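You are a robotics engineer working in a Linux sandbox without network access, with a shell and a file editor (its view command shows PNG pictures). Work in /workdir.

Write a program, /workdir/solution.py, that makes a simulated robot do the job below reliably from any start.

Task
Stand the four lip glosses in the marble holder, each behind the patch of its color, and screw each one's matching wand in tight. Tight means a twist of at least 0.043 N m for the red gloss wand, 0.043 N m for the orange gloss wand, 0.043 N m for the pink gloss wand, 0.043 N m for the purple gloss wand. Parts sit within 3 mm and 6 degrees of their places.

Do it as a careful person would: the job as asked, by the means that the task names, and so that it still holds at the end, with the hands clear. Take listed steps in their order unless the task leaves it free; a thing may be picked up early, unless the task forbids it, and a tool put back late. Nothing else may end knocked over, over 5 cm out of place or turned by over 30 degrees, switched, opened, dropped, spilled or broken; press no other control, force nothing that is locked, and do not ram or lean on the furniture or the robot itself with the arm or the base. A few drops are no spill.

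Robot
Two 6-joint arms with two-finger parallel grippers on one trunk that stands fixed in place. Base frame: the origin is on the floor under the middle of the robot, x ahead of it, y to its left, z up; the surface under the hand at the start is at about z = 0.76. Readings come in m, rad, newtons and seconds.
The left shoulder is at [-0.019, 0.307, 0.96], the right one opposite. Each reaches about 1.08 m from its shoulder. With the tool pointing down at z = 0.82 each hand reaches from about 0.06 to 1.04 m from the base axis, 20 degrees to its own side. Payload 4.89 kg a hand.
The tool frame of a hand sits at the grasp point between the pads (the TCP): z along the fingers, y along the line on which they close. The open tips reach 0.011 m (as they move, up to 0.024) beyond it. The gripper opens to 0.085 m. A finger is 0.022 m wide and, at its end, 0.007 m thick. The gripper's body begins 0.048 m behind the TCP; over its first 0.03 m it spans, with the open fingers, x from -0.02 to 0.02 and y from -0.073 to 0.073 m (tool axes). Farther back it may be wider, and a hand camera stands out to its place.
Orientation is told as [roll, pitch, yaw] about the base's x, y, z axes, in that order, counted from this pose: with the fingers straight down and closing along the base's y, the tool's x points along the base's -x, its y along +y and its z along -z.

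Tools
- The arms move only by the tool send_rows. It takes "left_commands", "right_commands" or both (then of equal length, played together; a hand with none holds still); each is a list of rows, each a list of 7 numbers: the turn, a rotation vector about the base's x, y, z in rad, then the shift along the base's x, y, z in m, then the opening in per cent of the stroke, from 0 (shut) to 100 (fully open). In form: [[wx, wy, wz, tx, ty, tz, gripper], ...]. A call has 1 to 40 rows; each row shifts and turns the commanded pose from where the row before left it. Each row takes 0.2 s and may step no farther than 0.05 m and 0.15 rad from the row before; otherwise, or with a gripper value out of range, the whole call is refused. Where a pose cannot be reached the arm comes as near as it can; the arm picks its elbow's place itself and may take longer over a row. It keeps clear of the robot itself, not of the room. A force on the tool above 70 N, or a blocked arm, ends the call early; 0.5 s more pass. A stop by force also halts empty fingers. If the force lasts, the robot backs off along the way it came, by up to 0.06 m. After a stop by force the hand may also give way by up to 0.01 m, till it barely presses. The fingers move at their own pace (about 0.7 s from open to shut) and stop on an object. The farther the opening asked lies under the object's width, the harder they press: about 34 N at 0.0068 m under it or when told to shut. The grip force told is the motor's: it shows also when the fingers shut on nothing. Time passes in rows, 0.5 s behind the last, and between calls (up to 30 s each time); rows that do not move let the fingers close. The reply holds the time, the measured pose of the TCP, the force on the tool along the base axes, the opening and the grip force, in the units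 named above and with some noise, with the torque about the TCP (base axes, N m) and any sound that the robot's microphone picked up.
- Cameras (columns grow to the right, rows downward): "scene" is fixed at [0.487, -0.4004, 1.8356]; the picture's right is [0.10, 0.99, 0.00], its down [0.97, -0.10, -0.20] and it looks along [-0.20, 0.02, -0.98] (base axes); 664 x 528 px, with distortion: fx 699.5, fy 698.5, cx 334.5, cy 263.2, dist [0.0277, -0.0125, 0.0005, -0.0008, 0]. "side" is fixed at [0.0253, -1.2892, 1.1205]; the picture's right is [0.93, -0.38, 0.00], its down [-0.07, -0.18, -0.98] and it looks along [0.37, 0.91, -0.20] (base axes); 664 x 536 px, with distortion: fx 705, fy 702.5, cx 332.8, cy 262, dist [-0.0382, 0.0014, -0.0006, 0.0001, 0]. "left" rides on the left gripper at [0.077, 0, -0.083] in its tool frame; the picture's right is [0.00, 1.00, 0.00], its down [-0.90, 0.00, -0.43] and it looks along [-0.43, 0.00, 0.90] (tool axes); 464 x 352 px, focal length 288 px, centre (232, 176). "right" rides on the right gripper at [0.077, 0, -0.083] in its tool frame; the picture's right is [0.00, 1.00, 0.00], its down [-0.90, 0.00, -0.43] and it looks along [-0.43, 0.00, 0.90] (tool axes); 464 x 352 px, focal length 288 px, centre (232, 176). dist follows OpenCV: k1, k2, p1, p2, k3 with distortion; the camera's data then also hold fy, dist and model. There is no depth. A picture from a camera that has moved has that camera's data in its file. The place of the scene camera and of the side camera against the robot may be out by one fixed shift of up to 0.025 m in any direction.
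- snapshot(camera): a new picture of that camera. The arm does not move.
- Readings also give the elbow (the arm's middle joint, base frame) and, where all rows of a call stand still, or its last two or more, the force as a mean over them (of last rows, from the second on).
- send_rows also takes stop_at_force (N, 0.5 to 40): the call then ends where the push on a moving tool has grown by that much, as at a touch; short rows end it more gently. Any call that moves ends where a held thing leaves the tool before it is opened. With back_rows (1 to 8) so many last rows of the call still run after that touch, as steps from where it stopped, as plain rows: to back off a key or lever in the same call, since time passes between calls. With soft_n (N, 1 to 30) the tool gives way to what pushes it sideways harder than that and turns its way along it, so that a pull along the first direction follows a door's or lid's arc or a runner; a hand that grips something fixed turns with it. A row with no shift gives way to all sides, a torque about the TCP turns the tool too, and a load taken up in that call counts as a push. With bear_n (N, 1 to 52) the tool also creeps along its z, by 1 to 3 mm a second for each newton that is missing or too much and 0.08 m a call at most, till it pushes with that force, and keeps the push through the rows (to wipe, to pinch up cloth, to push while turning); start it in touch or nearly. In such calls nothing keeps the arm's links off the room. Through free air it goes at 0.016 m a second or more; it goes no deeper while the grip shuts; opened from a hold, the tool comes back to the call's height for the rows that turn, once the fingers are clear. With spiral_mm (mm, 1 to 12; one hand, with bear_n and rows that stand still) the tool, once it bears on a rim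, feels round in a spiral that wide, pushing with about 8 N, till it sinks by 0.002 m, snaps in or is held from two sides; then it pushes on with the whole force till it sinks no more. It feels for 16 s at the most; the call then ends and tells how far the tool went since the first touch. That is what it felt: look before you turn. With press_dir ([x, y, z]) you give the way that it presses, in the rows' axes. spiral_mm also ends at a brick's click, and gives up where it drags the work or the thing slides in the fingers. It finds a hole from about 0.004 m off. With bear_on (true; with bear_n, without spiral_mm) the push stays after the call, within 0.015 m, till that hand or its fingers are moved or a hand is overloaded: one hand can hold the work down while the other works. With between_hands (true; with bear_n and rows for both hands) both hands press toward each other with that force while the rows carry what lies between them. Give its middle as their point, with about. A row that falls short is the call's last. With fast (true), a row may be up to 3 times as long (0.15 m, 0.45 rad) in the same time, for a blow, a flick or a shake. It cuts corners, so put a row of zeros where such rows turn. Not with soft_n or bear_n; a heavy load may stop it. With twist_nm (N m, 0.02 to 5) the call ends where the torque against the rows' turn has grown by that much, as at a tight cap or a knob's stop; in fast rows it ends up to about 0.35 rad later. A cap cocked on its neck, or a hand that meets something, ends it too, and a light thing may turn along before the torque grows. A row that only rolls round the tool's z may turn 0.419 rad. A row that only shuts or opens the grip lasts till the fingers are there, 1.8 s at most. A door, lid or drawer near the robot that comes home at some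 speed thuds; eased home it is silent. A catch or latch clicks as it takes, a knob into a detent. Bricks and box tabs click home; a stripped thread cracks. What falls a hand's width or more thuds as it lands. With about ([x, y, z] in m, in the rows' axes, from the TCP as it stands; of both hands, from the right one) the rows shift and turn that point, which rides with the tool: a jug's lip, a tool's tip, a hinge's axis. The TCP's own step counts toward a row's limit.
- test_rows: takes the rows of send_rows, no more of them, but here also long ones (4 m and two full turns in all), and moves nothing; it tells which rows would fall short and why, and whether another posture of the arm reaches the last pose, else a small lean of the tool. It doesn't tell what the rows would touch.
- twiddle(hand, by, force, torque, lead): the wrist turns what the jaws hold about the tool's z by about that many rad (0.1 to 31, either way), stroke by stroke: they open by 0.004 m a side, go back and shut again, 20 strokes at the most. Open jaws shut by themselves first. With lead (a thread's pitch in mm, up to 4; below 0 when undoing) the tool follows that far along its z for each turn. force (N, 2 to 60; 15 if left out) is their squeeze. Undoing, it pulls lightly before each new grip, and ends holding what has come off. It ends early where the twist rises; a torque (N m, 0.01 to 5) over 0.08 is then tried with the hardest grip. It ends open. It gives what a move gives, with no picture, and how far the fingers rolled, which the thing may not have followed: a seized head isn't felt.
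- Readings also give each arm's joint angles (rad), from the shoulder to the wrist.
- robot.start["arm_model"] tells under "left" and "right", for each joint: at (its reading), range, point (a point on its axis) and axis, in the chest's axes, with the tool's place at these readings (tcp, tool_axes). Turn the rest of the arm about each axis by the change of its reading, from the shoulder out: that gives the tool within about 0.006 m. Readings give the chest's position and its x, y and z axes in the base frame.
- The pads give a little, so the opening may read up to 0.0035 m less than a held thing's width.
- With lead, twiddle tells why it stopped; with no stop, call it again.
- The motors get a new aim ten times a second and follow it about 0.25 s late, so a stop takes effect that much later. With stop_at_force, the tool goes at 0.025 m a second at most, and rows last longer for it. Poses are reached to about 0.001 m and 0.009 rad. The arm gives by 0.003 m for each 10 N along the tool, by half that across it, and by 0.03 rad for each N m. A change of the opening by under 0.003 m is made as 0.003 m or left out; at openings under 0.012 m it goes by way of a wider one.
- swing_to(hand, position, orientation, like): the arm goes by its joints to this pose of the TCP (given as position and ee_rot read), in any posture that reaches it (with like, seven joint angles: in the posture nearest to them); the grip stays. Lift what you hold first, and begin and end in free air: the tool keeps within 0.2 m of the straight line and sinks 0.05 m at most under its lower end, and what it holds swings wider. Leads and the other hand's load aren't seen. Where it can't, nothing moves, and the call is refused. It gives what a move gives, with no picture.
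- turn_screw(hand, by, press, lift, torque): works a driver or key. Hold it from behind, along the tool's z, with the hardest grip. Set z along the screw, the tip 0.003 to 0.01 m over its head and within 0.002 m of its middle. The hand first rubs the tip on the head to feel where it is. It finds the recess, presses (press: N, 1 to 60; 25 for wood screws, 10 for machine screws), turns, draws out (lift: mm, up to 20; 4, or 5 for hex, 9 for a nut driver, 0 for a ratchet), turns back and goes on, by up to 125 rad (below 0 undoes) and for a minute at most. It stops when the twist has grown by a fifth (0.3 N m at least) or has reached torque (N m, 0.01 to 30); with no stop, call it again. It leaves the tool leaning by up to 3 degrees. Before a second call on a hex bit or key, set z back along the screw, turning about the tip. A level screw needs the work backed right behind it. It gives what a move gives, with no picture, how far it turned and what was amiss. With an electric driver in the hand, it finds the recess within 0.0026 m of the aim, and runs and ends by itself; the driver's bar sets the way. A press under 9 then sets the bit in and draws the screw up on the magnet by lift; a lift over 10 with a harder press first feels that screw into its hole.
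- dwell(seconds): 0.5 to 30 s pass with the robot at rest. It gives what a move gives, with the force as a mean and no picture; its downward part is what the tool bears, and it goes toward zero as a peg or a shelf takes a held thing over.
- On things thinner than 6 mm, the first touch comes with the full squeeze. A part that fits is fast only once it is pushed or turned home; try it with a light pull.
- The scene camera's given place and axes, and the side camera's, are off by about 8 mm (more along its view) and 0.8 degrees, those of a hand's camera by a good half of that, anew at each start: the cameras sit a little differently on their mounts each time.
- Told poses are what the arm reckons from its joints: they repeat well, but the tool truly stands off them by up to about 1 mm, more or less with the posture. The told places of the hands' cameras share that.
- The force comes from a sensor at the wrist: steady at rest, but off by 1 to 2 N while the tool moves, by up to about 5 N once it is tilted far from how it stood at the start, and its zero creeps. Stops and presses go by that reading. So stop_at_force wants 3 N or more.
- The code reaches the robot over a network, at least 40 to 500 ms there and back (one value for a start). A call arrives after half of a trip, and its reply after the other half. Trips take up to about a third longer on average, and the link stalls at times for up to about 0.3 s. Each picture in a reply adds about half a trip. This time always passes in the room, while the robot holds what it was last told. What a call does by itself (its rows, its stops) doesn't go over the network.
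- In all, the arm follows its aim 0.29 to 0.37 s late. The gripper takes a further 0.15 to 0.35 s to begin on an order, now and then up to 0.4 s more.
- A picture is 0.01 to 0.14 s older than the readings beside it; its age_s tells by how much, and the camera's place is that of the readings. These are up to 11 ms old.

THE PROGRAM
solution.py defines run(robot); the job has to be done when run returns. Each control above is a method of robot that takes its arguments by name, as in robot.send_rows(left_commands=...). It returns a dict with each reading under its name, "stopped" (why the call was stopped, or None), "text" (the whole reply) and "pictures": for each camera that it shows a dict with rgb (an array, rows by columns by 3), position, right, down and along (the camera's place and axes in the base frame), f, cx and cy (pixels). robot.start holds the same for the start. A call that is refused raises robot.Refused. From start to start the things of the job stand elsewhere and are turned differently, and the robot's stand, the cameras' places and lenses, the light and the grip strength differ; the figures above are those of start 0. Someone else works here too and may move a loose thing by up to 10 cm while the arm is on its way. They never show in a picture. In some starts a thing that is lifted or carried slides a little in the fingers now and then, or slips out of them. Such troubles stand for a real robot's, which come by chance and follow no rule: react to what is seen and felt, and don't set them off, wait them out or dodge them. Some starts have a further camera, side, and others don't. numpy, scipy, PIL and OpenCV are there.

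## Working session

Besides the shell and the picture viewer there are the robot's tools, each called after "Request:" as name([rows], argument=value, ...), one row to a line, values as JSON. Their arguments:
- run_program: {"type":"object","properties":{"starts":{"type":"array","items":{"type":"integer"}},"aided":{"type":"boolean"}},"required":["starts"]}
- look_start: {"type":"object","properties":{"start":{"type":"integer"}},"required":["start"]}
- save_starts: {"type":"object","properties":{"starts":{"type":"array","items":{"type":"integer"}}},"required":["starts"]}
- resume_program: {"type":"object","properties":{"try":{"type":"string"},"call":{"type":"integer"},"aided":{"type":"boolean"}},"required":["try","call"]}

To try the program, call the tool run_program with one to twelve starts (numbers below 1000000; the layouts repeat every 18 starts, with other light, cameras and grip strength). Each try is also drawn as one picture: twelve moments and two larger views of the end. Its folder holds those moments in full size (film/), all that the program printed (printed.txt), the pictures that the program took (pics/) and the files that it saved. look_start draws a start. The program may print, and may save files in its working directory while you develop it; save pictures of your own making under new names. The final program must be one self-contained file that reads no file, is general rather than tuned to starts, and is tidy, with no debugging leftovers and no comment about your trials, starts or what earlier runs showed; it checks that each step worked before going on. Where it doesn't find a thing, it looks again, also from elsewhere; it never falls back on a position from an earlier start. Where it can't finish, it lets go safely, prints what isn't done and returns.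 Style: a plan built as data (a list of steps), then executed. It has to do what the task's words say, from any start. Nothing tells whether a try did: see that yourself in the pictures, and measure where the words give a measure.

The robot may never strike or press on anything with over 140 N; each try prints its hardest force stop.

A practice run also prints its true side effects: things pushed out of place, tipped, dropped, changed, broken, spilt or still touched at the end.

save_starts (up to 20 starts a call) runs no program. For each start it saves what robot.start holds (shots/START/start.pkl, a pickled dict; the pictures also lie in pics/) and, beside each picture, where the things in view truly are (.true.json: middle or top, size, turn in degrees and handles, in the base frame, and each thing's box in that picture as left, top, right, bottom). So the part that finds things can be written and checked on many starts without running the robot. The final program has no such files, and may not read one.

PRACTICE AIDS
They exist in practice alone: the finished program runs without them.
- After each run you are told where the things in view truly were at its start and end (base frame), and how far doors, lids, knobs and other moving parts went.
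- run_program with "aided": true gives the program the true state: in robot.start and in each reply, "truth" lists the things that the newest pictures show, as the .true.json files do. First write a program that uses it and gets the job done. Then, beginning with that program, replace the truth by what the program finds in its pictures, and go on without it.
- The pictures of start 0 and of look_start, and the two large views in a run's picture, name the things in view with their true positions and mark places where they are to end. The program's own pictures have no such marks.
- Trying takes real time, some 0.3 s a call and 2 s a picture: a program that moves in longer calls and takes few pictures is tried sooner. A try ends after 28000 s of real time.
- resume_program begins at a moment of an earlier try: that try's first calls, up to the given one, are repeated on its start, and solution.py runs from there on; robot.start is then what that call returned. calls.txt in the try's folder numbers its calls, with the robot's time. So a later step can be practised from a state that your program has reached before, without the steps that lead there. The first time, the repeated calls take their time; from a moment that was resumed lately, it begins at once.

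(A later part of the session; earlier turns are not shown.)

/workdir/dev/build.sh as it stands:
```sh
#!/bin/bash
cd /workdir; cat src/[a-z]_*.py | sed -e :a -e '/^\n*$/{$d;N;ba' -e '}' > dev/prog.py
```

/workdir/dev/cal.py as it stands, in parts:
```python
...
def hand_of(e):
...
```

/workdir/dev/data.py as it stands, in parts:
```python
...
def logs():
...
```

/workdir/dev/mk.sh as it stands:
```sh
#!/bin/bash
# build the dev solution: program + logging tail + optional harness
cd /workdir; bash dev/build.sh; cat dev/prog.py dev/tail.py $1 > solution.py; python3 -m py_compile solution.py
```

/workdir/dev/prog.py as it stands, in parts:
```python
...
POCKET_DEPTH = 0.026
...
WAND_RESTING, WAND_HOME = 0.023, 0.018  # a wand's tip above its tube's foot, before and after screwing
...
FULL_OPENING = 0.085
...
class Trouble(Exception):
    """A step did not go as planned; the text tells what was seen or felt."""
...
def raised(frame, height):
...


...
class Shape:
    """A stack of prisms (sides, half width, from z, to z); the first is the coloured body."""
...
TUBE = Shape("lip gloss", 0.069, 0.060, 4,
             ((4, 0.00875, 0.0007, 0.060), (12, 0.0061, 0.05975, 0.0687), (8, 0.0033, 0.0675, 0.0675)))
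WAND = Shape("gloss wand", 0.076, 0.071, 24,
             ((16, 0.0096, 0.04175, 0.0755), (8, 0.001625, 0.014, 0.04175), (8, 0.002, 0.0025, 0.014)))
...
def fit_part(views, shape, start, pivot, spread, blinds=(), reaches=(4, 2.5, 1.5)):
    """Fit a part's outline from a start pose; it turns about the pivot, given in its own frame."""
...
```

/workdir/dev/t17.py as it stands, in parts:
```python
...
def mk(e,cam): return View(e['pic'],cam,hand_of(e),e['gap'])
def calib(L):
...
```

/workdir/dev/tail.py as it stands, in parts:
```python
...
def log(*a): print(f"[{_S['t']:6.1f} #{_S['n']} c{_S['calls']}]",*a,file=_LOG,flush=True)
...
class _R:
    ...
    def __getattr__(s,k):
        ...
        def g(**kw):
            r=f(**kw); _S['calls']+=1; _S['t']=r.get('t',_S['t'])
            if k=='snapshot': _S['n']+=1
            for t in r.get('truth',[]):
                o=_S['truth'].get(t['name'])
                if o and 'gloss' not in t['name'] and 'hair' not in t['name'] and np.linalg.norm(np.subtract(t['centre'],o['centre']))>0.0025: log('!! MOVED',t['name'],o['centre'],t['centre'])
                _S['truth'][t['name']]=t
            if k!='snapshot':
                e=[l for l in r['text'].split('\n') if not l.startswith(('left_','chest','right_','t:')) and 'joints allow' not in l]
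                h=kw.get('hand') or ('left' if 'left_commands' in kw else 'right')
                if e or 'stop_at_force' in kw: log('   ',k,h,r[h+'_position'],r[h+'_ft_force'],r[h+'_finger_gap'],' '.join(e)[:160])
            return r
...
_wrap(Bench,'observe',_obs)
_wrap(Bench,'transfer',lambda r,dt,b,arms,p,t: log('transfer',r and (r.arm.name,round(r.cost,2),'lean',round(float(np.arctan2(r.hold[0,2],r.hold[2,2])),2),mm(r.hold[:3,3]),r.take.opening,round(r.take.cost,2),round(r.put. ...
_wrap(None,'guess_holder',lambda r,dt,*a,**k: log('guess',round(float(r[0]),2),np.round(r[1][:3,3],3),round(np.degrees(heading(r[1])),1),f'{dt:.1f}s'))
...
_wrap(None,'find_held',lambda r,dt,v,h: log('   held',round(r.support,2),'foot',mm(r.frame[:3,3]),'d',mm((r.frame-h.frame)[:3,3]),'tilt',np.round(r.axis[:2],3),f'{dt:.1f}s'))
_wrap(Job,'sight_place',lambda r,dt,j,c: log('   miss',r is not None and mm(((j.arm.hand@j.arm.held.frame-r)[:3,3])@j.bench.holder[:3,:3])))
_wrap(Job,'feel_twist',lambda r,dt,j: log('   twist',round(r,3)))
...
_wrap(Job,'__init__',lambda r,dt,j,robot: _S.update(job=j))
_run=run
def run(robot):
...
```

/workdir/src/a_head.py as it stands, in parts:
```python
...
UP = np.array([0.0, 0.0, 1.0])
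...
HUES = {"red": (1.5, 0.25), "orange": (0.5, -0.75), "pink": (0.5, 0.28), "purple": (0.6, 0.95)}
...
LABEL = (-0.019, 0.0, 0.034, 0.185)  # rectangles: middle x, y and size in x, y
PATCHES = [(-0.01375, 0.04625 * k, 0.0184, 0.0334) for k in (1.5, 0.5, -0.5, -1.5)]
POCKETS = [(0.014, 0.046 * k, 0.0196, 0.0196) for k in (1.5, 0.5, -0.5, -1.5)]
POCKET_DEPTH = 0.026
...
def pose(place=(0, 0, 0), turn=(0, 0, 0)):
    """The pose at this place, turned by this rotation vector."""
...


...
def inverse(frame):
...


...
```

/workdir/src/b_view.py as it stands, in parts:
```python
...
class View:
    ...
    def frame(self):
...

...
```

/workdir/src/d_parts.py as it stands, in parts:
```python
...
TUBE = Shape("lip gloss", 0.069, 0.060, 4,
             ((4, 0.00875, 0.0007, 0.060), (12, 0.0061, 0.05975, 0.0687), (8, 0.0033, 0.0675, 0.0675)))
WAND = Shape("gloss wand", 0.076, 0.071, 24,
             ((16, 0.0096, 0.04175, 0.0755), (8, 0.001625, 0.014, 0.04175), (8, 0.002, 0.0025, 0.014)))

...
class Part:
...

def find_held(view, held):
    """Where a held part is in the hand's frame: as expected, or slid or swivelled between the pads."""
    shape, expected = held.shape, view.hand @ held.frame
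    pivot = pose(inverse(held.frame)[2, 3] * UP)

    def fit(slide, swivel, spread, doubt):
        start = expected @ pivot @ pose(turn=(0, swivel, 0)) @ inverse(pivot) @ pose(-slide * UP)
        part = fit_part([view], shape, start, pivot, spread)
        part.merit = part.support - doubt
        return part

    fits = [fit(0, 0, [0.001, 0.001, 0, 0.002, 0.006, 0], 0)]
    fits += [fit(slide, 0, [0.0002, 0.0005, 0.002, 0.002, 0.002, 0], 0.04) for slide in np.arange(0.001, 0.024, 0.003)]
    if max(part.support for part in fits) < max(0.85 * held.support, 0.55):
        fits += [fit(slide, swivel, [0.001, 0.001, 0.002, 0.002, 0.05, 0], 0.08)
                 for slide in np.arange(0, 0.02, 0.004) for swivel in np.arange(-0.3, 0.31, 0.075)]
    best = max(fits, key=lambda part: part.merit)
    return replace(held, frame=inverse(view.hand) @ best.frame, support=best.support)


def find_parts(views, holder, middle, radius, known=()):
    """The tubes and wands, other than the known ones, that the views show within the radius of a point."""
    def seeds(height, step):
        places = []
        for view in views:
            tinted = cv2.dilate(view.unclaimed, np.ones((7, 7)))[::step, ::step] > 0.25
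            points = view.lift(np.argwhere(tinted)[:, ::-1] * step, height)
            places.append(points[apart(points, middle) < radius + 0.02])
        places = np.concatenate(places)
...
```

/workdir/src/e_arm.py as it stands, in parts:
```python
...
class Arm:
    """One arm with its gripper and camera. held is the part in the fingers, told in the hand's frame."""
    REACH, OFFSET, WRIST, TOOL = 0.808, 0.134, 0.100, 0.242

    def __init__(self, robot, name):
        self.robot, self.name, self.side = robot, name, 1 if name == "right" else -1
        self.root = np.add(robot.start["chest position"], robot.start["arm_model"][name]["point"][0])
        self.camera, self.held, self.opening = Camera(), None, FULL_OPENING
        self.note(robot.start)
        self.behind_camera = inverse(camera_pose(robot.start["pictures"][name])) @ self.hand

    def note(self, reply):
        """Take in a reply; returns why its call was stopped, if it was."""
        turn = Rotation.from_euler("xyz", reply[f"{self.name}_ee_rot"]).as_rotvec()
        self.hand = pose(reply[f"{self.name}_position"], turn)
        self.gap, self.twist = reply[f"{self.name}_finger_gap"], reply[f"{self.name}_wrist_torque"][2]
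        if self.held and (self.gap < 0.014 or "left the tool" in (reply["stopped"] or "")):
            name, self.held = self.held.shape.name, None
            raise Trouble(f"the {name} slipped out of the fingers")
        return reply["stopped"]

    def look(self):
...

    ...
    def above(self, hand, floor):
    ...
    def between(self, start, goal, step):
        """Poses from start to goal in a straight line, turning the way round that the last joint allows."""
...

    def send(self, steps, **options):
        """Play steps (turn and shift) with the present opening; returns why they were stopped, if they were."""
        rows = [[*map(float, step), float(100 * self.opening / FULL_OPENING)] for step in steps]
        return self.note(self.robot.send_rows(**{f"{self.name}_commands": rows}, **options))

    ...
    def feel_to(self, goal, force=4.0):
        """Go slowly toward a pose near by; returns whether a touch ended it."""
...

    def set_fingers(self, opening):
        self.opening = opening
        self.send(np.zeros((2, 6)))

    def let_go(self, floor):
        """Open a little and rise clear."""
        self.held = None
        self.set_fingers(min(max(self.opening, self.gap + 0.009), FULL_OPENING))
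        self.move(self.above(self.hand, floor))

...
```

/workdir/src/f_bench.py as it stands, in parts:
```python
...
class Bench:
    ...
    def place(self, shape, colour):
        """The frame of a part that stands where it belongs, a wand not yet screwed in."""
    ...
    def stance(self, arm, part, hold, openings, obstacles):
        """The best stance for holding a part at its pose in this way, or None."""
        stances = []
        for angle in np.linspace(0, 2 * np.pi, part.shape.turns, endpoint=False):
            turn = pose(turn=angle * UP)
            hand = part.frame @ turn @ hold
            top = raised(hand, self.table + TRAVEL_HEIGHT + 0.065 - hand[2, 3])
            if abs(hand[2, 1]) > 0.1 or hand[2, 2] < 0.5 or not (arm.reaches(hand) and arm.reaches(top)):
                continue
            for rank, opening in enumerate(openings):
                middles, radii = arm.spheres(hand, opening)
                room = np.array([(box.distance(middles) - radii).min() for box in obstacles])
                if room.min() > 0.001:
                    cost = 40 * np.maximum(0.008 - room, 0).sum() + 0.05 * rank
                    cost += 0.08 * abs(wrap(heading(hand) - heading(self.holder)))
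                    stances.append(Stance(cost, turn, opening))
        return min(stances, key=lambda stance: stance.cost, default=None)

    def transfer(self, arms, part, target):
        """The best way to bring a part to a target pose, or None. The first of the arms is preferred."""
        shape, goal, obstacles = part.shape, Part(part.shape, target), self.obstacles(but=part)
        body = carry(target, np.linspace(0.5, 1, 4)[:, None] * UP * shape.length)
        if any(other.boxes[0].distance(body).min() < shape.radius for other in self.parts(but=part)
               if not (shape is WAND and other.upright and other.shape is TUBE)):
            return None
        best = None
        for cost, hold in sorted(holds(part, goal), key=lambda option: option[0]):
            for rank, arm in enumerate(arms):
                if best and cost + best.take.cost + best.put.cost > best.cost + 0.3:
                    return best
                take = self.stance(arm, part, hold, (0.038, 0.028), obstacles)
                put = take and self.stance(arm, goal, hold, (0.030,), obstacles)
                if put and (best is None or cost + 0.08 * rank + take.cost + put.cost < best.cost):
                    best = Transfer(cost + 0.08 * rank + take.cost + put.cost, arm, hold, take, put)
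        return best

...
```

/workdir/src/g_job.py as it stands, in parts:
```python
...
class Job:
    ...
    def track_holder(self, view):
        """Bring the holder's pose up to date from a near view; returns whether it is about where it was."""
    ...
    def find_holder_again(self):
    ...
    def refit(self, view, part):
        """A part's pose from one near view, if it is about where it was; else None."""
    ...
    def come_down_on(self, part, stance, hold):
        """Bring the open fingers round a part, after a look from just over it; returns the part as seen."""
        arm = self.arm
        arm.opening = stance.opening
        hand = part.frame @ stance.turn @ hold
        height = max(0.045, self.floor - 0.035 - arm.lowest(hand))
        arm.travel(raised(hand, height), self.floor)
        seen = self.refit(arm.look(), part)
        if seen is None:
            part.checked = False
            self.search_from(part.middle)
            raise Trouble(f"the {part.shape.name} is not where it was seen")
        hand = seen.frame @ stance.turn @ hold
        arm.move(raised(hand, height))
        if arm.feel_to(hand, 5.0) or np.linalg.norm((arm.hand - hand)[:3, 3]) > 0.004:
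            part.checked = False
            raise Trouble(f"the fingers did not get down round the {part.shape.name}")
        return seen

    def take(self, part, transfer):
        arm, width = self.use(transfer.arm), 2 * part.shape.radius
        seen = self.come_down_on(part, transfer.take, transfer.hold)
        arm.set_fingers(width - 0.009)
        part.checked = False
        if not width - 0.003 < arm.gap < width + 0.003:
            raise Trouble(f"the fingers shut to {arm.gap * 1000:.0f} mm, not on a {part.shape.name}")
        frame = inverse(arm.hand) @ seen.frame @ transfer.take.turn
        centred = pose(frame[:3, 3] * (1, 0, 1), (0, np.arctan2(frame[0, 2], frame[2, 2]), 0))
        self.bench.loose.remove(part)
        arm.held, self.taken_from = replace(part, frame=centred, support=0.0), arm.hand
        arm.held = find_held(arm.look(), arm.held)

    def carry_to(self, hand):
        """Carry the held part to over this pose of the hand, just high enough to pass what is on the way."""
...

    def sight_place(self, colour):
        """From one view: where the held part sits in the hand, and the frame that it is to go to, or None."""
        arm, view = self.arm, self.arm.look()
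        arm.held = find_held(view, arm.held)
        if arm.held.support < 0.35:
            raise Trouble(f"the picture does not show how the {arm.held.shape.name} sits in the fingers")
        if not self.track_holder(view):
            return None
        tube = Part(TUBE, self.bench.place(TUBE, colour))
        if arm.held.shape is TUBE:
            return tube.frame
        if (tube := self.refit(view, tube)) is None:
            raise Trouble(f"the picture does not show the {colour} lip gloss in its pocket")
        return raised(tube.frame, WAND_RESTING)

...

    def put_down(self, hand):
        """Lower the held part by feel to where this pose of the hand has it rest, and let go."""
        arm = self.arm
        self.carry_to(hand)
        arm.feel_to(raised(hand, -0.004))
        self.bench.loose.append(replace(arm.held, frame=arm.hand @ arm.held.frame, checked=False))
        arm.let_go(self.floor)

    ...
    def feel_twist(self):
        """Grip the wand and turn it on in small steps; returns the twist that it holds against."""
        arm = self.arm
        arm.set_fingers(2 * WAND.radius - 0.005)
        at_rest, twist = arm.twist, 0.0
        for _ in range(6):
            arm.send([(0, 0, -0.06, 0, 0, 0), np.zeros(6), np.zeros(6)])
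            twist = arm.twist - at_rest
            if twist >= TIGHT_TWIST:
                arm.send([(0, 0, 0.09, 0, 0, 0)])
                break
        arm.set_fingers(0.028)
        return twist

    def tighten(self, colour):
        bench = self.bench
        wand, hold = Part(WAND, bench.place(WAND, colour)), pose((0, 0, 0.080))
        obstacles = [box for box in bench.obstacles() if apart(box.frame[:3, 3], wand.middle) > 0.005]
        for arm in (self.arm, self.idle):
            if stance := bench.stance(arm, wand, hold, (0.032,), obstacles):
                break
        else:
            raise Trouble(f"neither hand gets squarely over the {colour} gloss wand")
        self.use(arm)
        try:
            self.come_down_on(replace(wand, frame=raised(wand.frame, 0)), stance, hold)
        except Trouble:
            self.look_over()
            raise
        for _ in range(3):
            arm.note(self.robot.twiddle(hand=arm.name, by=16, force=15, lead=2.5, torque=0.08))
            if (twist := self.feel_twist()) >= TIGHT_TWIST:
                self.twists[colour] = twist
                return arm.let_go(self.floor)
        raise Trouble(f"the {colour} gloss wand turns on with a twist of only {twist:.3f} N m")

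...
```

View /workdir/dev/m0.png

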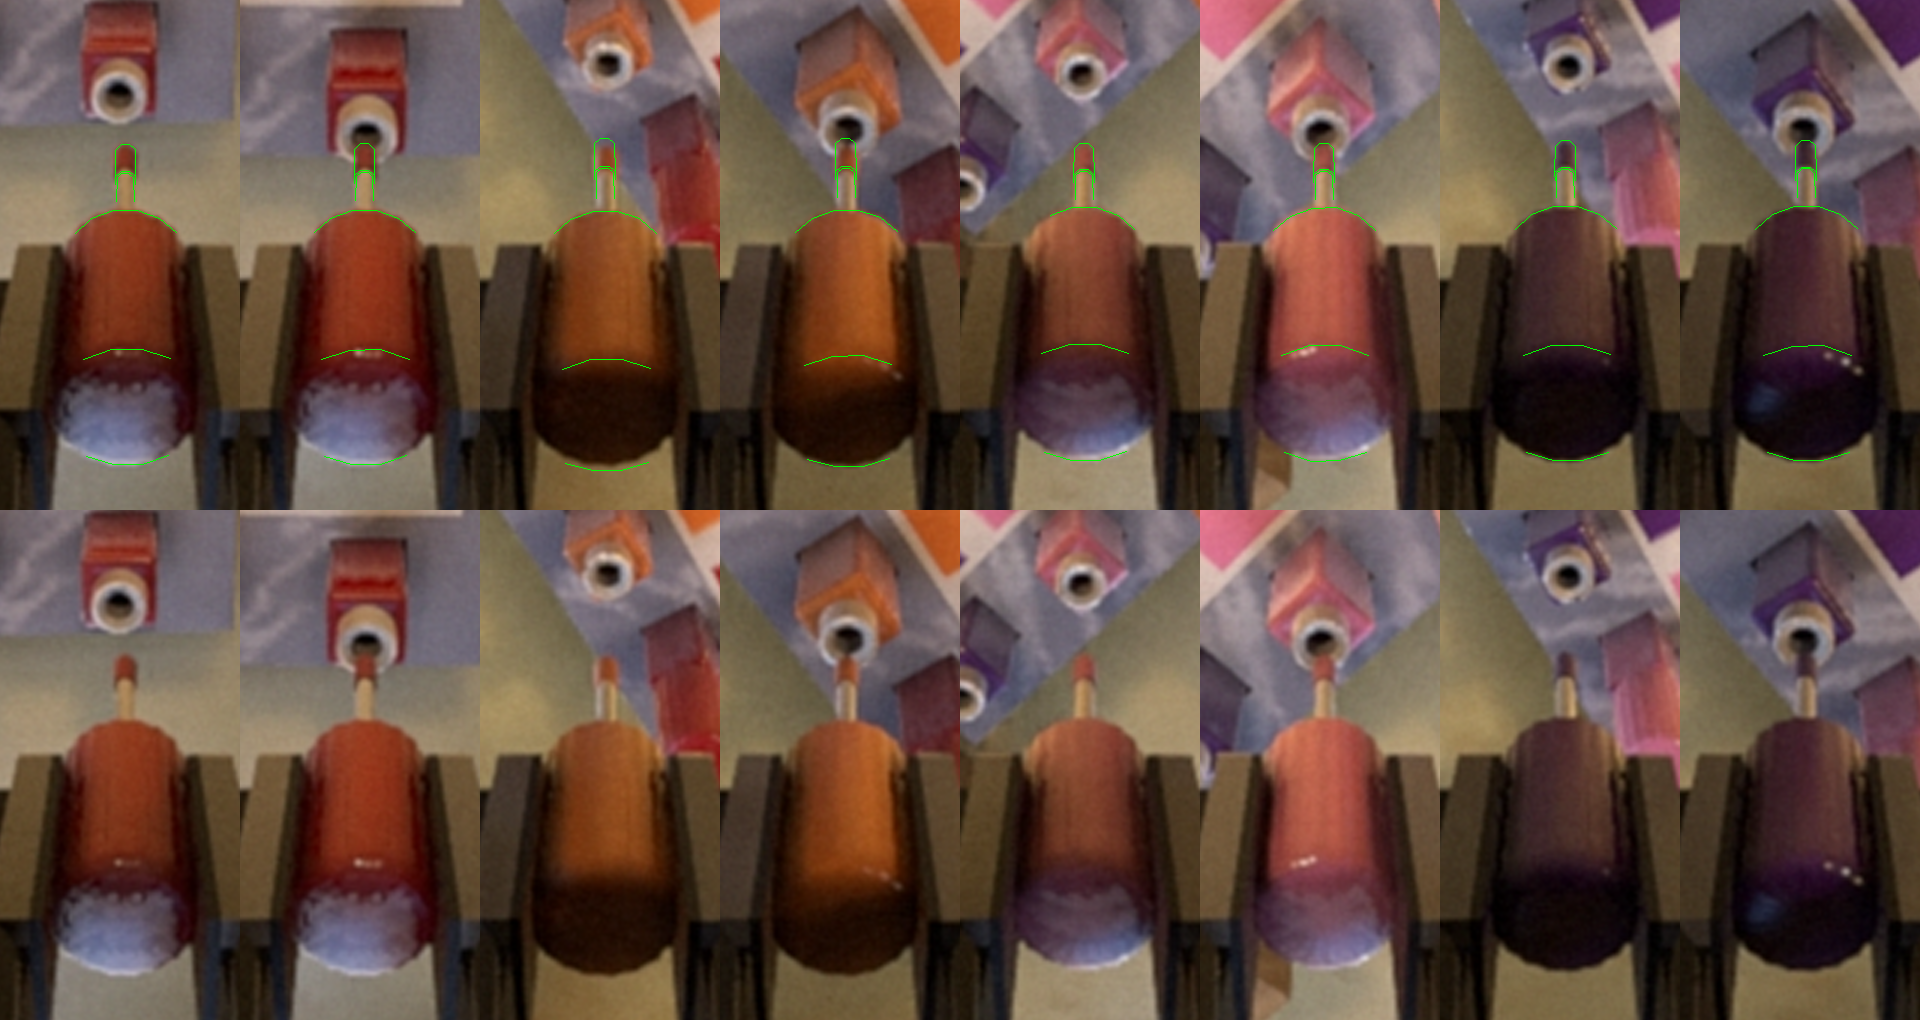

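```bash
cd /workdir; sed -i 's/0.04625 \* k, 0.0184, 0.0334)/0.04625 * k, 0.0187, 0.0337)/; s/(0.014, 0.046 \* k, 0.0196, 0.0196)/(0.014, 0.046 * k, 0.0197, 0.0197)/' src/a_head.py; bash dev/build.sh; cd dev; cat > t13.py <<'E'
from t17 import *
S={'T':[],'W':[]}
for name,L in logs():
    cam,H,Ht,sup,views,slots,t=calib(L); dz=H[2,3]-0.796; out=[]
    for c in HUES:
        for sh,g,al,hv,z0 in((TUBE,' gripped',(' carried',' above'),' hover',0.76),(WAND,' wgripped',(' wcarried',),' whover',0.77025)):
            if c+al[0] not in t or t[c+al[0]]['gap']<0.015 or abs(t[c+al[0]]['R'][2,2])<0.999: continue
            hg=hand_of(t[c+g]); hold=pose((0,0,z0+dz-hg[2,3])); r=[]
            for a in (hv,*al):
                v=mk(t[c+a],cam); base=(hg if a==hv else v.hand)@hold
                p=max((fit_part([v],sh,base@pose((x,0,0)),pose(0.06*UP),[0.002,0.001,0,0,0,0.05*(sh is TUBE and a==hv)]) for x in (-0.002,0,0.002)),key=lambda p:p.support)
                r.append(f"{(inverse(base)@p.frame)[0,3]*1e3:.1f}({p.support:.2f})"); v.hue=v.tint=v.unclaimed=None
                if p.support>0.5: S['T' if sh is TUBE else 'W'].append((v,p.frame))
            out.append(sh.name[0]+' '+' '.join(r))
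    print(name,' | '.join(out))
def shape(k,x):
    x=np.array(x)/1e3
    if k=='T': return Shape('t',0.069,0,0,((4,x[0],x[1],x[2]),(12,x[3],x[4],x[5]),(8,x[6],x[7],x[7])))
    return Shape('w',0.076,0,0,((16,x[0],x[1],x[2]),(8,x[3],x[4],x[1]),(8,x[5],x[6],x[4])))
def score(k,x):
    sh=shape(k,x); return np.mean([fit_part([v],sh,f,pose(0.06*UP),[0.001,0.001,0,0,0,0],reaches=(2.5,1.5)).support for v,f in S[k]])
for k,x in (('T',[8.75,0.7,60,6.1,59.75,68.7,3.3,67.5]),('W',[9.6,41.75,75.5,1.625,14,2,2.5])):
    best=score(k,x); print(k,best)
    for step in (0.4,0.2):
        for i in range(len(x)):
            for sg in (1,-1):
                moved=False
                for _ in range(4):
                    y=list(x); y[i]=round(y[i]+sg*step*(0.5 if (k=='T' and i in(0,3,6)) or (k=='W' and i in(0,3,5)) else 1),3); s=score(k,y)
                    if s>best+0.0005: best,x,moved=s,y,True
                    else: break
                if moved: break
        print(k,round(best,3),x)
E
python3 t13.py
```

```text
007_start4 l 1.9(0.77) 2.3(0.73) 1.8(0.68) | g 1.2(0.68) 1.1(0.84) | l 0.5(0.73) 1.5(0.63) 0.7(0.61) | g 0.9(0.65) 1.0(0.76) | l 1.3(0.78) 2.0(0.72) 1.7(0.61) | g 0.9(0.55) 0.7(0.71) | l 1.5(0.68) 1.6(0.71) 2.0(0.59) | g 1.2(0.66) 1.6(0.79)
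009_start0 l 2.4(0.81) 2.2(0.62) 2.0(0.66) | g 1.7(0.65) 1.7(0.74) | l 2.7(0.73) 2.2(0.53) 1.6(0.59) | g 1.5(0.66) 1.7(0.70) | l 3.0(0.77) 3.3(0.60) 3.0(0.61) | g 2.0(0.58) 1.6(0.69) | l 0.6(0.72) 1.2(0.63) 1.7(0.52) | g 2.0(0.64) 2.1(0.77)
009_start11 l -0.6(0.76) 0.3(0.70) 0.3(0.66) | l 0.3(0.84) 1.3(0.62) 1.4(0.76) | g 0.3(0.70) -0.0(0.68) | l -1.1(0.77) 1.2(0.71) 1.3(0.74) | l 1.0(0.86) 0.5(0.73) 1.3(0.70) | g 0.2(0.63) 0.1(0.74)
009_start2 g -1.0(0.71) -0.7(0.76) | l -0.5(0.82) -1.1(0.73) -0.7(0.77) | g -2.1(0.61) -2.2(0.67) | l -1.2(0.78) -1.8(0.71) -1.3(0.69) | l 0.0(0.80) -0.1(0.80) -0.1(0.70) | g -1.5(0.64) -1.7(0.73)
009_start3 l -0.4(0.76) -1.0(0.59) 0.6(0.50) | g -0.8(0.63) -1.0(0.68) | l 0.5(0.72) -0.3(0.65) -0.6(0.67) | g -0.8(0.62) -2.1(0.61) | l -0.6(0.85) 0.1(0.78) -0.3(0.63) | g -1.1(0.69) -1.0(0.70)
010_start1 l -0.6(0.83) 0.5(0.68) 1.0(0.58) | g -1.3(0.68) -0.7(0.71) | l 0.9(0.78) 1.0(0.53) 1.1(0.66) | g -2.0(0.65) -0.9(0.68) | l -0.4(0.80) 0.4(0.69) 0.9(0.65) | g -1.1(0.62) -0.8(0.64) | l 1.3(0.76) 0.4(0.73) 1.0(0.63) | g -1.4(0.59) -0.3(0.72)
010_start10 l 0.4(0.84) 0.2(0.67) 0.4(0.70) | g -1.9(0.74) -2.2(0.68) | l -0.1(0.82) -0.1(0.70) 0.3(0.68) | g -1.6(0.72) -1.4(0.78) | l -0.6(0.75) 0.1(0.64) -0.1(0.71) | l 0.1(0.84) 0.3(0.70) 0.5(0.66) | g -1.6(0.68) -1.9(0.73)
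010_start5 l 0.5(0.82) 1.2(0.65) 0.4(0.56) | g -0.7(0.70) -0.0(0.77) | l 1.1(0.74) 1.1(0.69) 1.2(0.57) | g -0.7(0.63) 0.0(0.70) | l 1.2(0.72) 0.7(0.72) 0.8(0.72) | g -0.6(0.59) -0.4(0.69) | l 1.6(0.73) 2.5(0.73) 2.6(0.57) | g -0.5(0.67) -0.3(0.62)
010_start6 l 2.7(0.76) 2.0(0.61) 1.8(0.72) | g 1.6(0.70) 1.6(0.67) | l 1.3(0.77) 1.9(0.58) 1.8(0.61) | g 1.8(0.64) 1.5(0.77) | l 1.6(0.84) 2.4(0.68) 2.1(0.47) | g 1.9(0.65) 1.6(0.70)
010_start8 l -0.4(0.83) -0.5(0.70) -0.1(0.66) | g -2.5(0.68) -2.9(0.64) | l -1.7(0.73) -1.4(0.70) -1.8(0.66) | g -1.7(0.60) -1.8(0.70) | l -1.3(0.74) -0.8(0.70) -0.7(0.67) | g -2.5(0.66) -1.6(0.75) | l -1.6(0.69) -1.9(0.70) -1.6(0.58) | g -2.6(0.65) -1.8(0.70)
010_start9 l -0.1(0.79) -0.4(0.73) -0.1(0.75) | g -2.2(0.72) -2.8(0.72) | l -2.0(0.78) -1.4(0.72) -1.6(0.68) | g -2.8(0.66) -3.6(0.61) | l -1.5(0.76) -0.8(0.76) -1.1(0.73) | g -1.8(0.70) -1.9(0.77)
T 0.7009411068352294
T 0.755 [8.75, -0.1, 60, 5.7, 58.15, 68.7, 3.5, 66.7]
T 0.765 [8.75, -0.1, 60, 5.5, 58.15, 68.7, 3.5, 66.7]
W 0.6773563440426581
W 0.689 [9.6, 42.15, 75.5, 1.625, 14, 2, 3.3]
W 0.689 [9.6, 42.15, 75.5, 1.625, 14, 2, 3.3]
```

```bash
cd /workdir; python3 - <<'E'
p='src/d_parts.py'; s=open(p).read()
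s=s.replace("((4, 0.00875, 0.0007, 0.060), (12, 0.0061, 0.05975, 0.0687), (8, 0.0033, 0.0675, 0.0675))","((4, 0.00875, 0.0, 0.060), (12, 0.0057, 0.0584, 0.0687), (8, 0.0035, 0.0667, 0.0667))")
s=s.replace("((16, 0.0096, 0.04175, 0.0755), (8, 0.001625, 0.014, 0.04175), (8, 0.002, 0.0025, 0.014))","((16, 0.0096, 0.042, 0.0755), (8, 0.0016, 0.014, 0.042), (8, 0.002, 0.003, 0.014))")
a=s.index('def find_held'); b=s.index('def find_parts')
s=s[:a]+'''def find_held(view, taken):
    """Where a held part is in the hand's frame: as it was taken, or slid or swivelled between the pads."""
    pivot = pose(inverse(taken.frame)[2, 3] * UP)

    def fits(shifts, slides, swivels, spread, doubt):
        for shift, slide, swivel in itertools.product(shifts, slides, swivels):
            start = view.hand @ taken.frame @ pivot @ pose((shift, 0, -slide), (0, swivel, 0)) @ inverse(pivot)
            fit = fit_part([view], taken.shape, start, pivot, spread)
            yield replace(taken, frame=inverse(view.hand) @ fit.frame, support=fit.support, merit=fit.support - doubt)

    found = [*fits([0], [0], [0], [0.0007, 0.0007, 0, 0.002, 0.003, 0], 0),
             *fits([-0.0015, 0.0015], [0], [0], [0.0007, 0.0007, 0, 0.002, 0.003, 0], 0.04),
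             *fits([0], np.arange(0.002, 0.024, 0.002), [0], [0.0005, 0.0007, 0.0015, 0.002, 0.003, 0], 0.06)]
    if max(fit.support for fit in found) < 0.6:
        found += fits([-0.002, 0, 0.002], np.arange(-0.003, 0.02, 0.003), np.arange(-0.24, 0.25, 0.06),
                      [0.001, 0.001, 0.002, 0.002, 0.04, 0], 0.15)
    return max(found, key=lambda fit: fit.merit)


'''+s[b:]
open(p,'w').write(s)

p='src/e_arm.py'; s=open(p).read()
s=s.replace('''    """One arm with its gripper and camera. held is the part in the fingers, told in the hand's frame."""''',
'''    """One arm with its gripper and camera.

    hand is where the hand was last measured and aim where it was last told to be. held is the part
    in the fingers, in the hand's frame.
    """''')
s=s.replace('''        self.note(robot.start)
''','''        self.note(robot.start)
        self.aim = self.hand
''')
s=s.replace('''        if self.held and (self.gap''','''        if reply["stopped"]:
            self.aim = self.hand
        if self.held and (self.gap''')
a=s.index('    def send('); b=s.index('    def set_fingers')
s=s[:a]+'''    def send(self, path, **options):
        """Play one row for each pose, with the present opening; returns why that was stopped, if it was."""
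        rows = [[*Rotation.from_matrix(b[:3, :3] @ a[:3, :3].T).as_rotvec().tolist(), *(b - a)[:3, 3].tolist(),
                 float(100 * self.opening / FULL_OPENING)] for a, b in zip([self.aim, *path], path)]
        reply = self.robot.send_rows(**{f"{self.name}_commands": rows}, **options)
        self.aim = path[-1]
        return self.note(reply)

    def move(self, *goals):
        """Go through these poses in free air."""
        path = [hand for ends in zip([self.aim, *goals], goals) for hand in self.between(*ends, 0.045)[1:]]
        path.append(goals[-1])
        for first in range(0, len(path), 40):
            if stopped := self.send(path[first:first + 40]):
                raise Trouble(f"the {self.name} arm was stopped: {stopped}")
        if np.linalg.norm((self.hand - self.aim)[:3, 3]) > 0.006:
            self.aim = self.hand
            raise Trouble(f"the {self.name} arm fell short of its goal")

    def lower_by(self, depth, force=4.0):
        """Go down slowly; returns whether a touch ended it."""
        start = self.aim
        touched = self.send(self.between(start, raised(start, -min(depth, 0.19)), 0.005)[1:], stop_at_force=force)
        if touched:
            self.aim = raised(start, self.hand[2, 3] - start[2, 3])
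        return bool(touched)

    def travel(self, goal, floor):
        """Go to the goal: first up, then across with nothing below the floor's height, then down."""
        self.move(*[self.above(hand, floor) for hand in self.between(self.aim, goal, 0.04)], goal)
        # The joints stop a little off each aim; only what stays the same over many moves is taken up.
        turn = Rotation.from_matrix(self.hand[:3, :3] @ goal[:3, :3].T).as_rotvec()
        self.aim = pose(turn=0.3 * turn) @ goal
        self.aim[:3, 3] = 0.7 * goal[:3, 3] + 0.3 * self.hand[:3, 3]

'''+s[b:]
s=s.replace("self.send(np.zeros((2, 6)))","self.send([self.aim] * 2)")
s=s.replace("self.move(self.above(self.hand, floor))","self.move(self.above(self.aim, floor))")
open(p,'w').write(s)

p='src/g_job.py'; s=open(p).read()
s=s.replace("if arm.feel_to(hand, 5.0) or np.linalg","if arm.lower_by(height, 5.0) or np.linalg")
s=s.replace('''        arm.held, self.taken_from = replace(part, frame=centred, support=0.0), arm.hand
        arm.held = find_held(arm.look(), arm.held)
''','''        arm.held, self.taken_from = replace(part, frame=centred), arm.aim
''')
a=s.index('    def sight_place'); b=s.index('    def put_down')
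s=s[:a]+'''    def sight_place(self, colour, taken):
        """From one view: where the held part sits in the hand, and the frame that it is to go to, or None."""
        arm, view = self.arm, self.arm.look()
        arm.held = find_held(view, taken)
        if arm.held.support < 0.35:
            raise Trouble(f"the picture does not show how the {taken.shape.name} sits in the fingers")
        if not self.track_holder(view):
            return None
        tube = Part(TUBE, self.bench.place(TUBE, colour))
        if taken.shape is TUBE:
            return tube.frame
        if (tube := self.refit(view, tube)) is None:
            raise Trouble(f"the picture does not show the {colour} lip gloss in its pocket")
        return raised(tube.frame, WAND_RESTING)

    def insert(self, colour, stance):
        """Carry the held part over its hole, line it up by eye and lower it by feel until it is seated."""
        arm, taken = self.arm, self.arm.held
        depth = POCKET_DEPTH if taken.shape is TUBE else TUBE.length - WAND_RESTING

        def hand_for(place, height, nudge=0.0):
            return raised(place, height) @ stance.turn @ pose((nudge, 0, 0)) @ inverse(arm.held.frame)

        def height_over(place):
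            return (arm.hand @ arm.held.frame - place)[2, 3]

        for _ in range(3):
            self.carry_to(hand_for(self.bench.place(taken.shape, colour), depth + 0.015))
            if (place := self.sight_place(colour, taken)) is not None:
                break
            self.find_holder_again()
        else:
            raise Trouble("the holder does not show from over its pocket")
        arm.move(hand_for(place, max(height_over(place), depth + 0.01)))
        touched = arm.lower_by(height_over(place) - depth - 0.006)
        for nudge in (0, 0, 0.001, -0.001, 0.002, -0.002):
            if touched:
                arm.move(raised(arm.aim, 0.006))
            if (place := self.sight_place(colour, taken)) is None:
                raise Trouble("the holder is not where it was a moment ago")
            arm.move(hand_for(place, max(height_over(place), depth + 0.004), nudge))
            touched = arm.lower_by(height_over(place) + 0.008)
            if height_over(place) < depth / 2:
                return
        raise Trouble(f"the {taken.shape.name} meets the rim and does not go in")

'''+s[b:]
s=s.replace("arm.feel_to(raised(hand, -0.004))","arm.lower_by(arm.aim[2, 3] - hand[2, 3] + 0.004)")
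s=s.replace('''            arm.send([(0, 0, -0.06, 0, 0, 0), np.zeros(6), np.zeros(6)])
''','''            arm.send([arm.aim @ pose(turn=-0.06 * UP)] * 3)
''').replace("arm.send([(0, 0, 0.09, 0, 0, 0)])","arm.send([arm.aim @ pose(turn=0.09 * UP)])")
s=s.replace('''lead=2.5, torque=0.08))
''','''lead=2.5, torque=0.08))
            arm.aim = arm.hand
''')
s=s.replace("self.come_down_on(replace(wand, frame=raised(wand.frame, 0)), stance, hold)","self.come_down_on(wand, stance, hold)")
open(p,'w').write(s)

p='src/f_bench.py'; s=open(p).read()
s=s.replace("cost = 40 * np.maximum(0.008 - room, 0).sum()","cost = 30 * np.maximum(0.006 - room, 0).sum()").replace("(0.030,), obstacles)","(0.028,), obstacles)")
open(p,'w').write(s)

p='dev/tail.py'; s=open(p).read()
s=s.replace("lambda r,dt,j,c: log('   miss'","lambda r,dt,j,c,t: log('   miss'").replace("round(r.cost,2),'lean'","round(float(r.cost),2),'lean'").replace("round(r.take.cost,2),round(r.put.cost,2)","round(float(r.take.cost),2),round(float(r.put.cost),2)")
s=s.replace("if e or 'stop_at_force' in kw: log('   ',k,h,r[h+'_position'],r[h+'_ft_force'],r[h+'_finger_gap'],' '.join(e)[:160])","if e: log('   ',k,h,r[h+'_position'],r[h+'_ft_force'],r[h+'_finger_gap'],' '.join(e).replace('the force on the tool changed by as much as was asked','touch').split('; the commanded')[0][:160])")
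s=s.replace("_run=run","_print=print\ndef print(*a,**k):\n    if 'file' in k: return _print(*a,**k)\n    log('PRINT',*a)\n    if 'held a twist' not in a[0]: _print(*a)\n_run=run")
open(p,'w').write(s)
E
bash dev/mk.sh
```

```text
(no output)
```

Request:
run_program(starts=[3,9,6], aided=true)

```text
start 3: the program ran to its end; ended at 582 s after 244 calls; force stops 0; side effects: none; picture: runs/013_start3/film.png
truly, at the start (base frame, m): red lip gloss middle [0.685, 0.0, 0.794], turned 51.0 degrees; orange lip gloss middle [0.594, -0.153, 0.794], turned -60.0 degrees; pink lip gloss middle [0.661, 0.077, 0.794], turned 7.0 degrees; purple lip gloss middle [0.607, -0.193, 0.794], turned -56.0 degrees; red gloss wand middle [0.867, -0.336, 0.808], turned -66.0 degrees; orange gloss wand middle [0.79, -0.37, 0.808], turned -66.0 degrees; pink gloss wand middle [0.906, -0.319, 0.808], turned -66.0 degrees; purple gloss wand middle [0.829, -0.353, 0.808], turned -66.0 degrees; face cloth middle [0.631, 0.347, 0.763], its own corners [[0.441, 0.335, 0.764], [0.635, 0.162, 0.763], [0.812, 0.356, 0.763], [0.619, 0.529, 0.765]], 100% lying open; brush washing bowl middle [0.806, 0.184, 0.786], turned -45.0 degrees
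truly, at the end (base frame, m): red lip gloss middle [0.725, -0.083, 0.804], turned 44.0 degrees; orange lip gloss middle [0.757, -0.115, 0.804], turned -135.0 degrees; pink lip gloss middle [0.79, -0.148, 0.804], turned 44.0 degrees; purple lip gloss middle [0.822, -0.18, 0.804], turned -46.0 degrees; red gloss wand middle [0.725, -0.083, 0.826], turned -68.0 degrees; orange gloss wand middle [0.751, -0.154, 0.806], turned -39.0 degrees; pink gloss wand middle [0.79, -0.148, 0.826], turned -66.0 degrees; purple gloss wand middle [0.822, -0.18, 0.826], turned 168.0 degrees
truly, parts that move: silver hair clip arm turns from 0 (shut) to 24 (open) degrees: -0 at the start, -0 to -0 on the way, -0 at the end; gold hair clip arm turns from 0 (shut) to 24 (open) degrees: -0 at the start, -0 to -0 on the way, -0 at the end; mirror light knob turns from 0 (shut) to 120 (open) degrees: 0 at the start, 0 to 0 on the way, 0 at the end
Could not yet put the orange gloss wand into its lip gloss: the gloss wand slipped out of the fingers.
Could not yet put the purple gloss wand into its lip gloss: the picture does not show the purple gloss wand in its place.
Could not yet put the orange gloss wand into its lip gloss: the fingers have no room round the gloss wand.
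Could not yet put the orange gloss wand into its lip gloss: the fingers have no room round the gloss wand.
Could not yet put the orange gloss wand into its lip gloss: the fingers have no room round the gloss wand.
Could not yet put the orange gloss wand into its lip gloss: the fingers have no room round the gloss wand.
Could not yet put the orange gloss wand into its lip gloss: the fingers have no room round the gloss wand.
Not done: put the orange gloss wand into its lip gloss; screw the orange gloss wand in tight.

start 9: the program ran to its end; ended at 666 s after 281 calls; force stops 0; side effects: none; picture: runs/013_start9/film.png
truly, at the start (base frame, m): red lip gloss middle [0.664, 0.032, 0.794], turned -62.0 degrees; orange lip gloss middle [0.516, 0.066, 0.794], turned -56.0 degrees; pink lip gloss middle [0.595, 0.122, 0.794], turned -31.0 degrees; purple lip gloss middle [0.588, -0.065, 0.794], turned -56.0 degrees; red gloss wand middle [0.884, -0.218, 0.808], turned -72.0 degrees; orange gloss wand middle [0.804, -0.244, 0.808], turned -72.0 degrees; pink gloss wand middle [0.924, -0.205, 0.808], turned -72.0 degrees; purple gloss wand middle [0.844, -0.231, 0.808], turned -72.0 degrees; face cloth middle [0.631, 0.417, 0.763], its own corners [[0.441, 0.406, 0.764], [0.635, 0.232, 0.763], [0.812, 0.426, 0.763], [0.619, 0.599, 0.765]], 100% lying open; brush washing bowl middle [0.806, 0.255, 0.786], turned -45.0 degrees; marble holder middle [0.764, -0.071, 0.778], turned -45.0 degrees
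truly, at the end (base frame, m): red lip gloss middle [0.725, -0.012, 0.805], turned -45.0 degrees; orange lip gloss middle [0.757, -0.045, 0.804], turned -45.0 degrees; pink lip gloss middle [0.789, -0.077, 0.804], turned -45.0 degrees; purple lip gloss middle [0.822, -0.11, 0.804], turned -46.0 degrees; red gloss wand middle [0.725, -0.012, 0.826], turned -70.0 degrees; orange gloss wand middle [0.757, -0.045, 0.826], turned -105.0 degrees; pink gloss wand middle [0.789, -0.077, 0.826], turned -44.0 degrees; purple gloss wand middle [0.822, -0.11, 0.826], turned -24.0 degrees; face cloth middle [0.631, 0.417, 0.763], its own corners [[0.441, 0.406, 0.764], [0.635, 0.232, 0.763], [0.812, 0.426, 0.763], [0.619, 0.599, 0.765]], 100% lying open
truly, parts that move: silver hair clip arm turns from 0 (shut) to 24 (open) degrees: -0 at the start, -0 to -0 on the way, -0 at the end; gold hair clip arm turns from 0 (shut) to 24 (open) degrees: -0 at the start, -0 to -0 on the way, -0 at the end; mirror light knob turns from 0 (shut) to 120 (open) degrees: 0 at the start, 0 to 0 on the way, 0 at the end
Could not yet stand the red lip gloss behind its patch: the lip gloss meets the rim and does not go in.
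All steps are done.

start 6: the program ran to its end; ended at 568 s after 224 calls; force stops 0; side effects: none; picture: runs/013_start6/film.png
truly, at the start (base frame, m): red lip gloss middle [0.505, -0.285, 0.794], turned -108.0 degrees; orange lip gloss middle [0.413, -0.394, 0.794], turned -70.0 degrees; pink lip gloss middle [0.622, -0.35, 0.794], turned 36.0 degrees; purple lip gloss middle [0.392, -0.319, 0.794], turned 72.0 degrees; red gloss wand middle [0.544, -0.644, 0.808], turned -97.0 degrees; orange gloss wand middle [0.461, -0.635, 0.808], turned -97.0 degrees; pink gloss wand middle [0.586, -0.649, 0.808], turned -97.0 degrees; purple gloss wand middle [0.502, -0.639, 0.808], turned -97.0 degrees; wand block middle [0.523, -0.642, 0.786], turned -97.0 degrees; marble holder middle [0.54, -0.49, 0.778], turned -90.0 degrees
truly, at the end (base frame, m): red lip gloss middle [0.554, -0.421, 0.805], turned -90.0 degrees; orange lip gloss middle [0.554, -0.467, 0.804], turned -91.0 degrees; pink lip gloss middle [0.554, -0.513, 0.804], turned -1.0 degrees; purple lip gloss middle [0.554, -0.559, 0.804], turned 89.0 degrees; red gloss wand middle [0.554, -0.421, 0.826], turned -98.0 degrees; orange gloss wand middle [0.554, -0.467, 0.826], turned -59.0 degrees; pink gloss wand middle [0.554, -0.513, 0.826], turned -56.0 degrees; purple gloss wand middle [0.554, -0.559, 0.826], turned -49.0 degrees; marble holder middle [0.54, -0.49, 0.778], turned -90.0 degrees; wand block middle [0.523, -0.642, 0.786], turned -97.0 degrees
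truly, parts that move: silver hair clip arm turns from 0 (shut) to 24 (open) degrees: -0 at the start, -0 to -0 on the way, -0 at the end; gold hair clip arm turns from 0 (shut) to 24 (open) degrees: -0 at the start, -0 to -0 on the way, -0 at the end; mirror light knob turns from 0 (shut) to 120 (open) degrees: 0 at the start, 0 to 0 on the way, 0 at the end
All steps are done.
```

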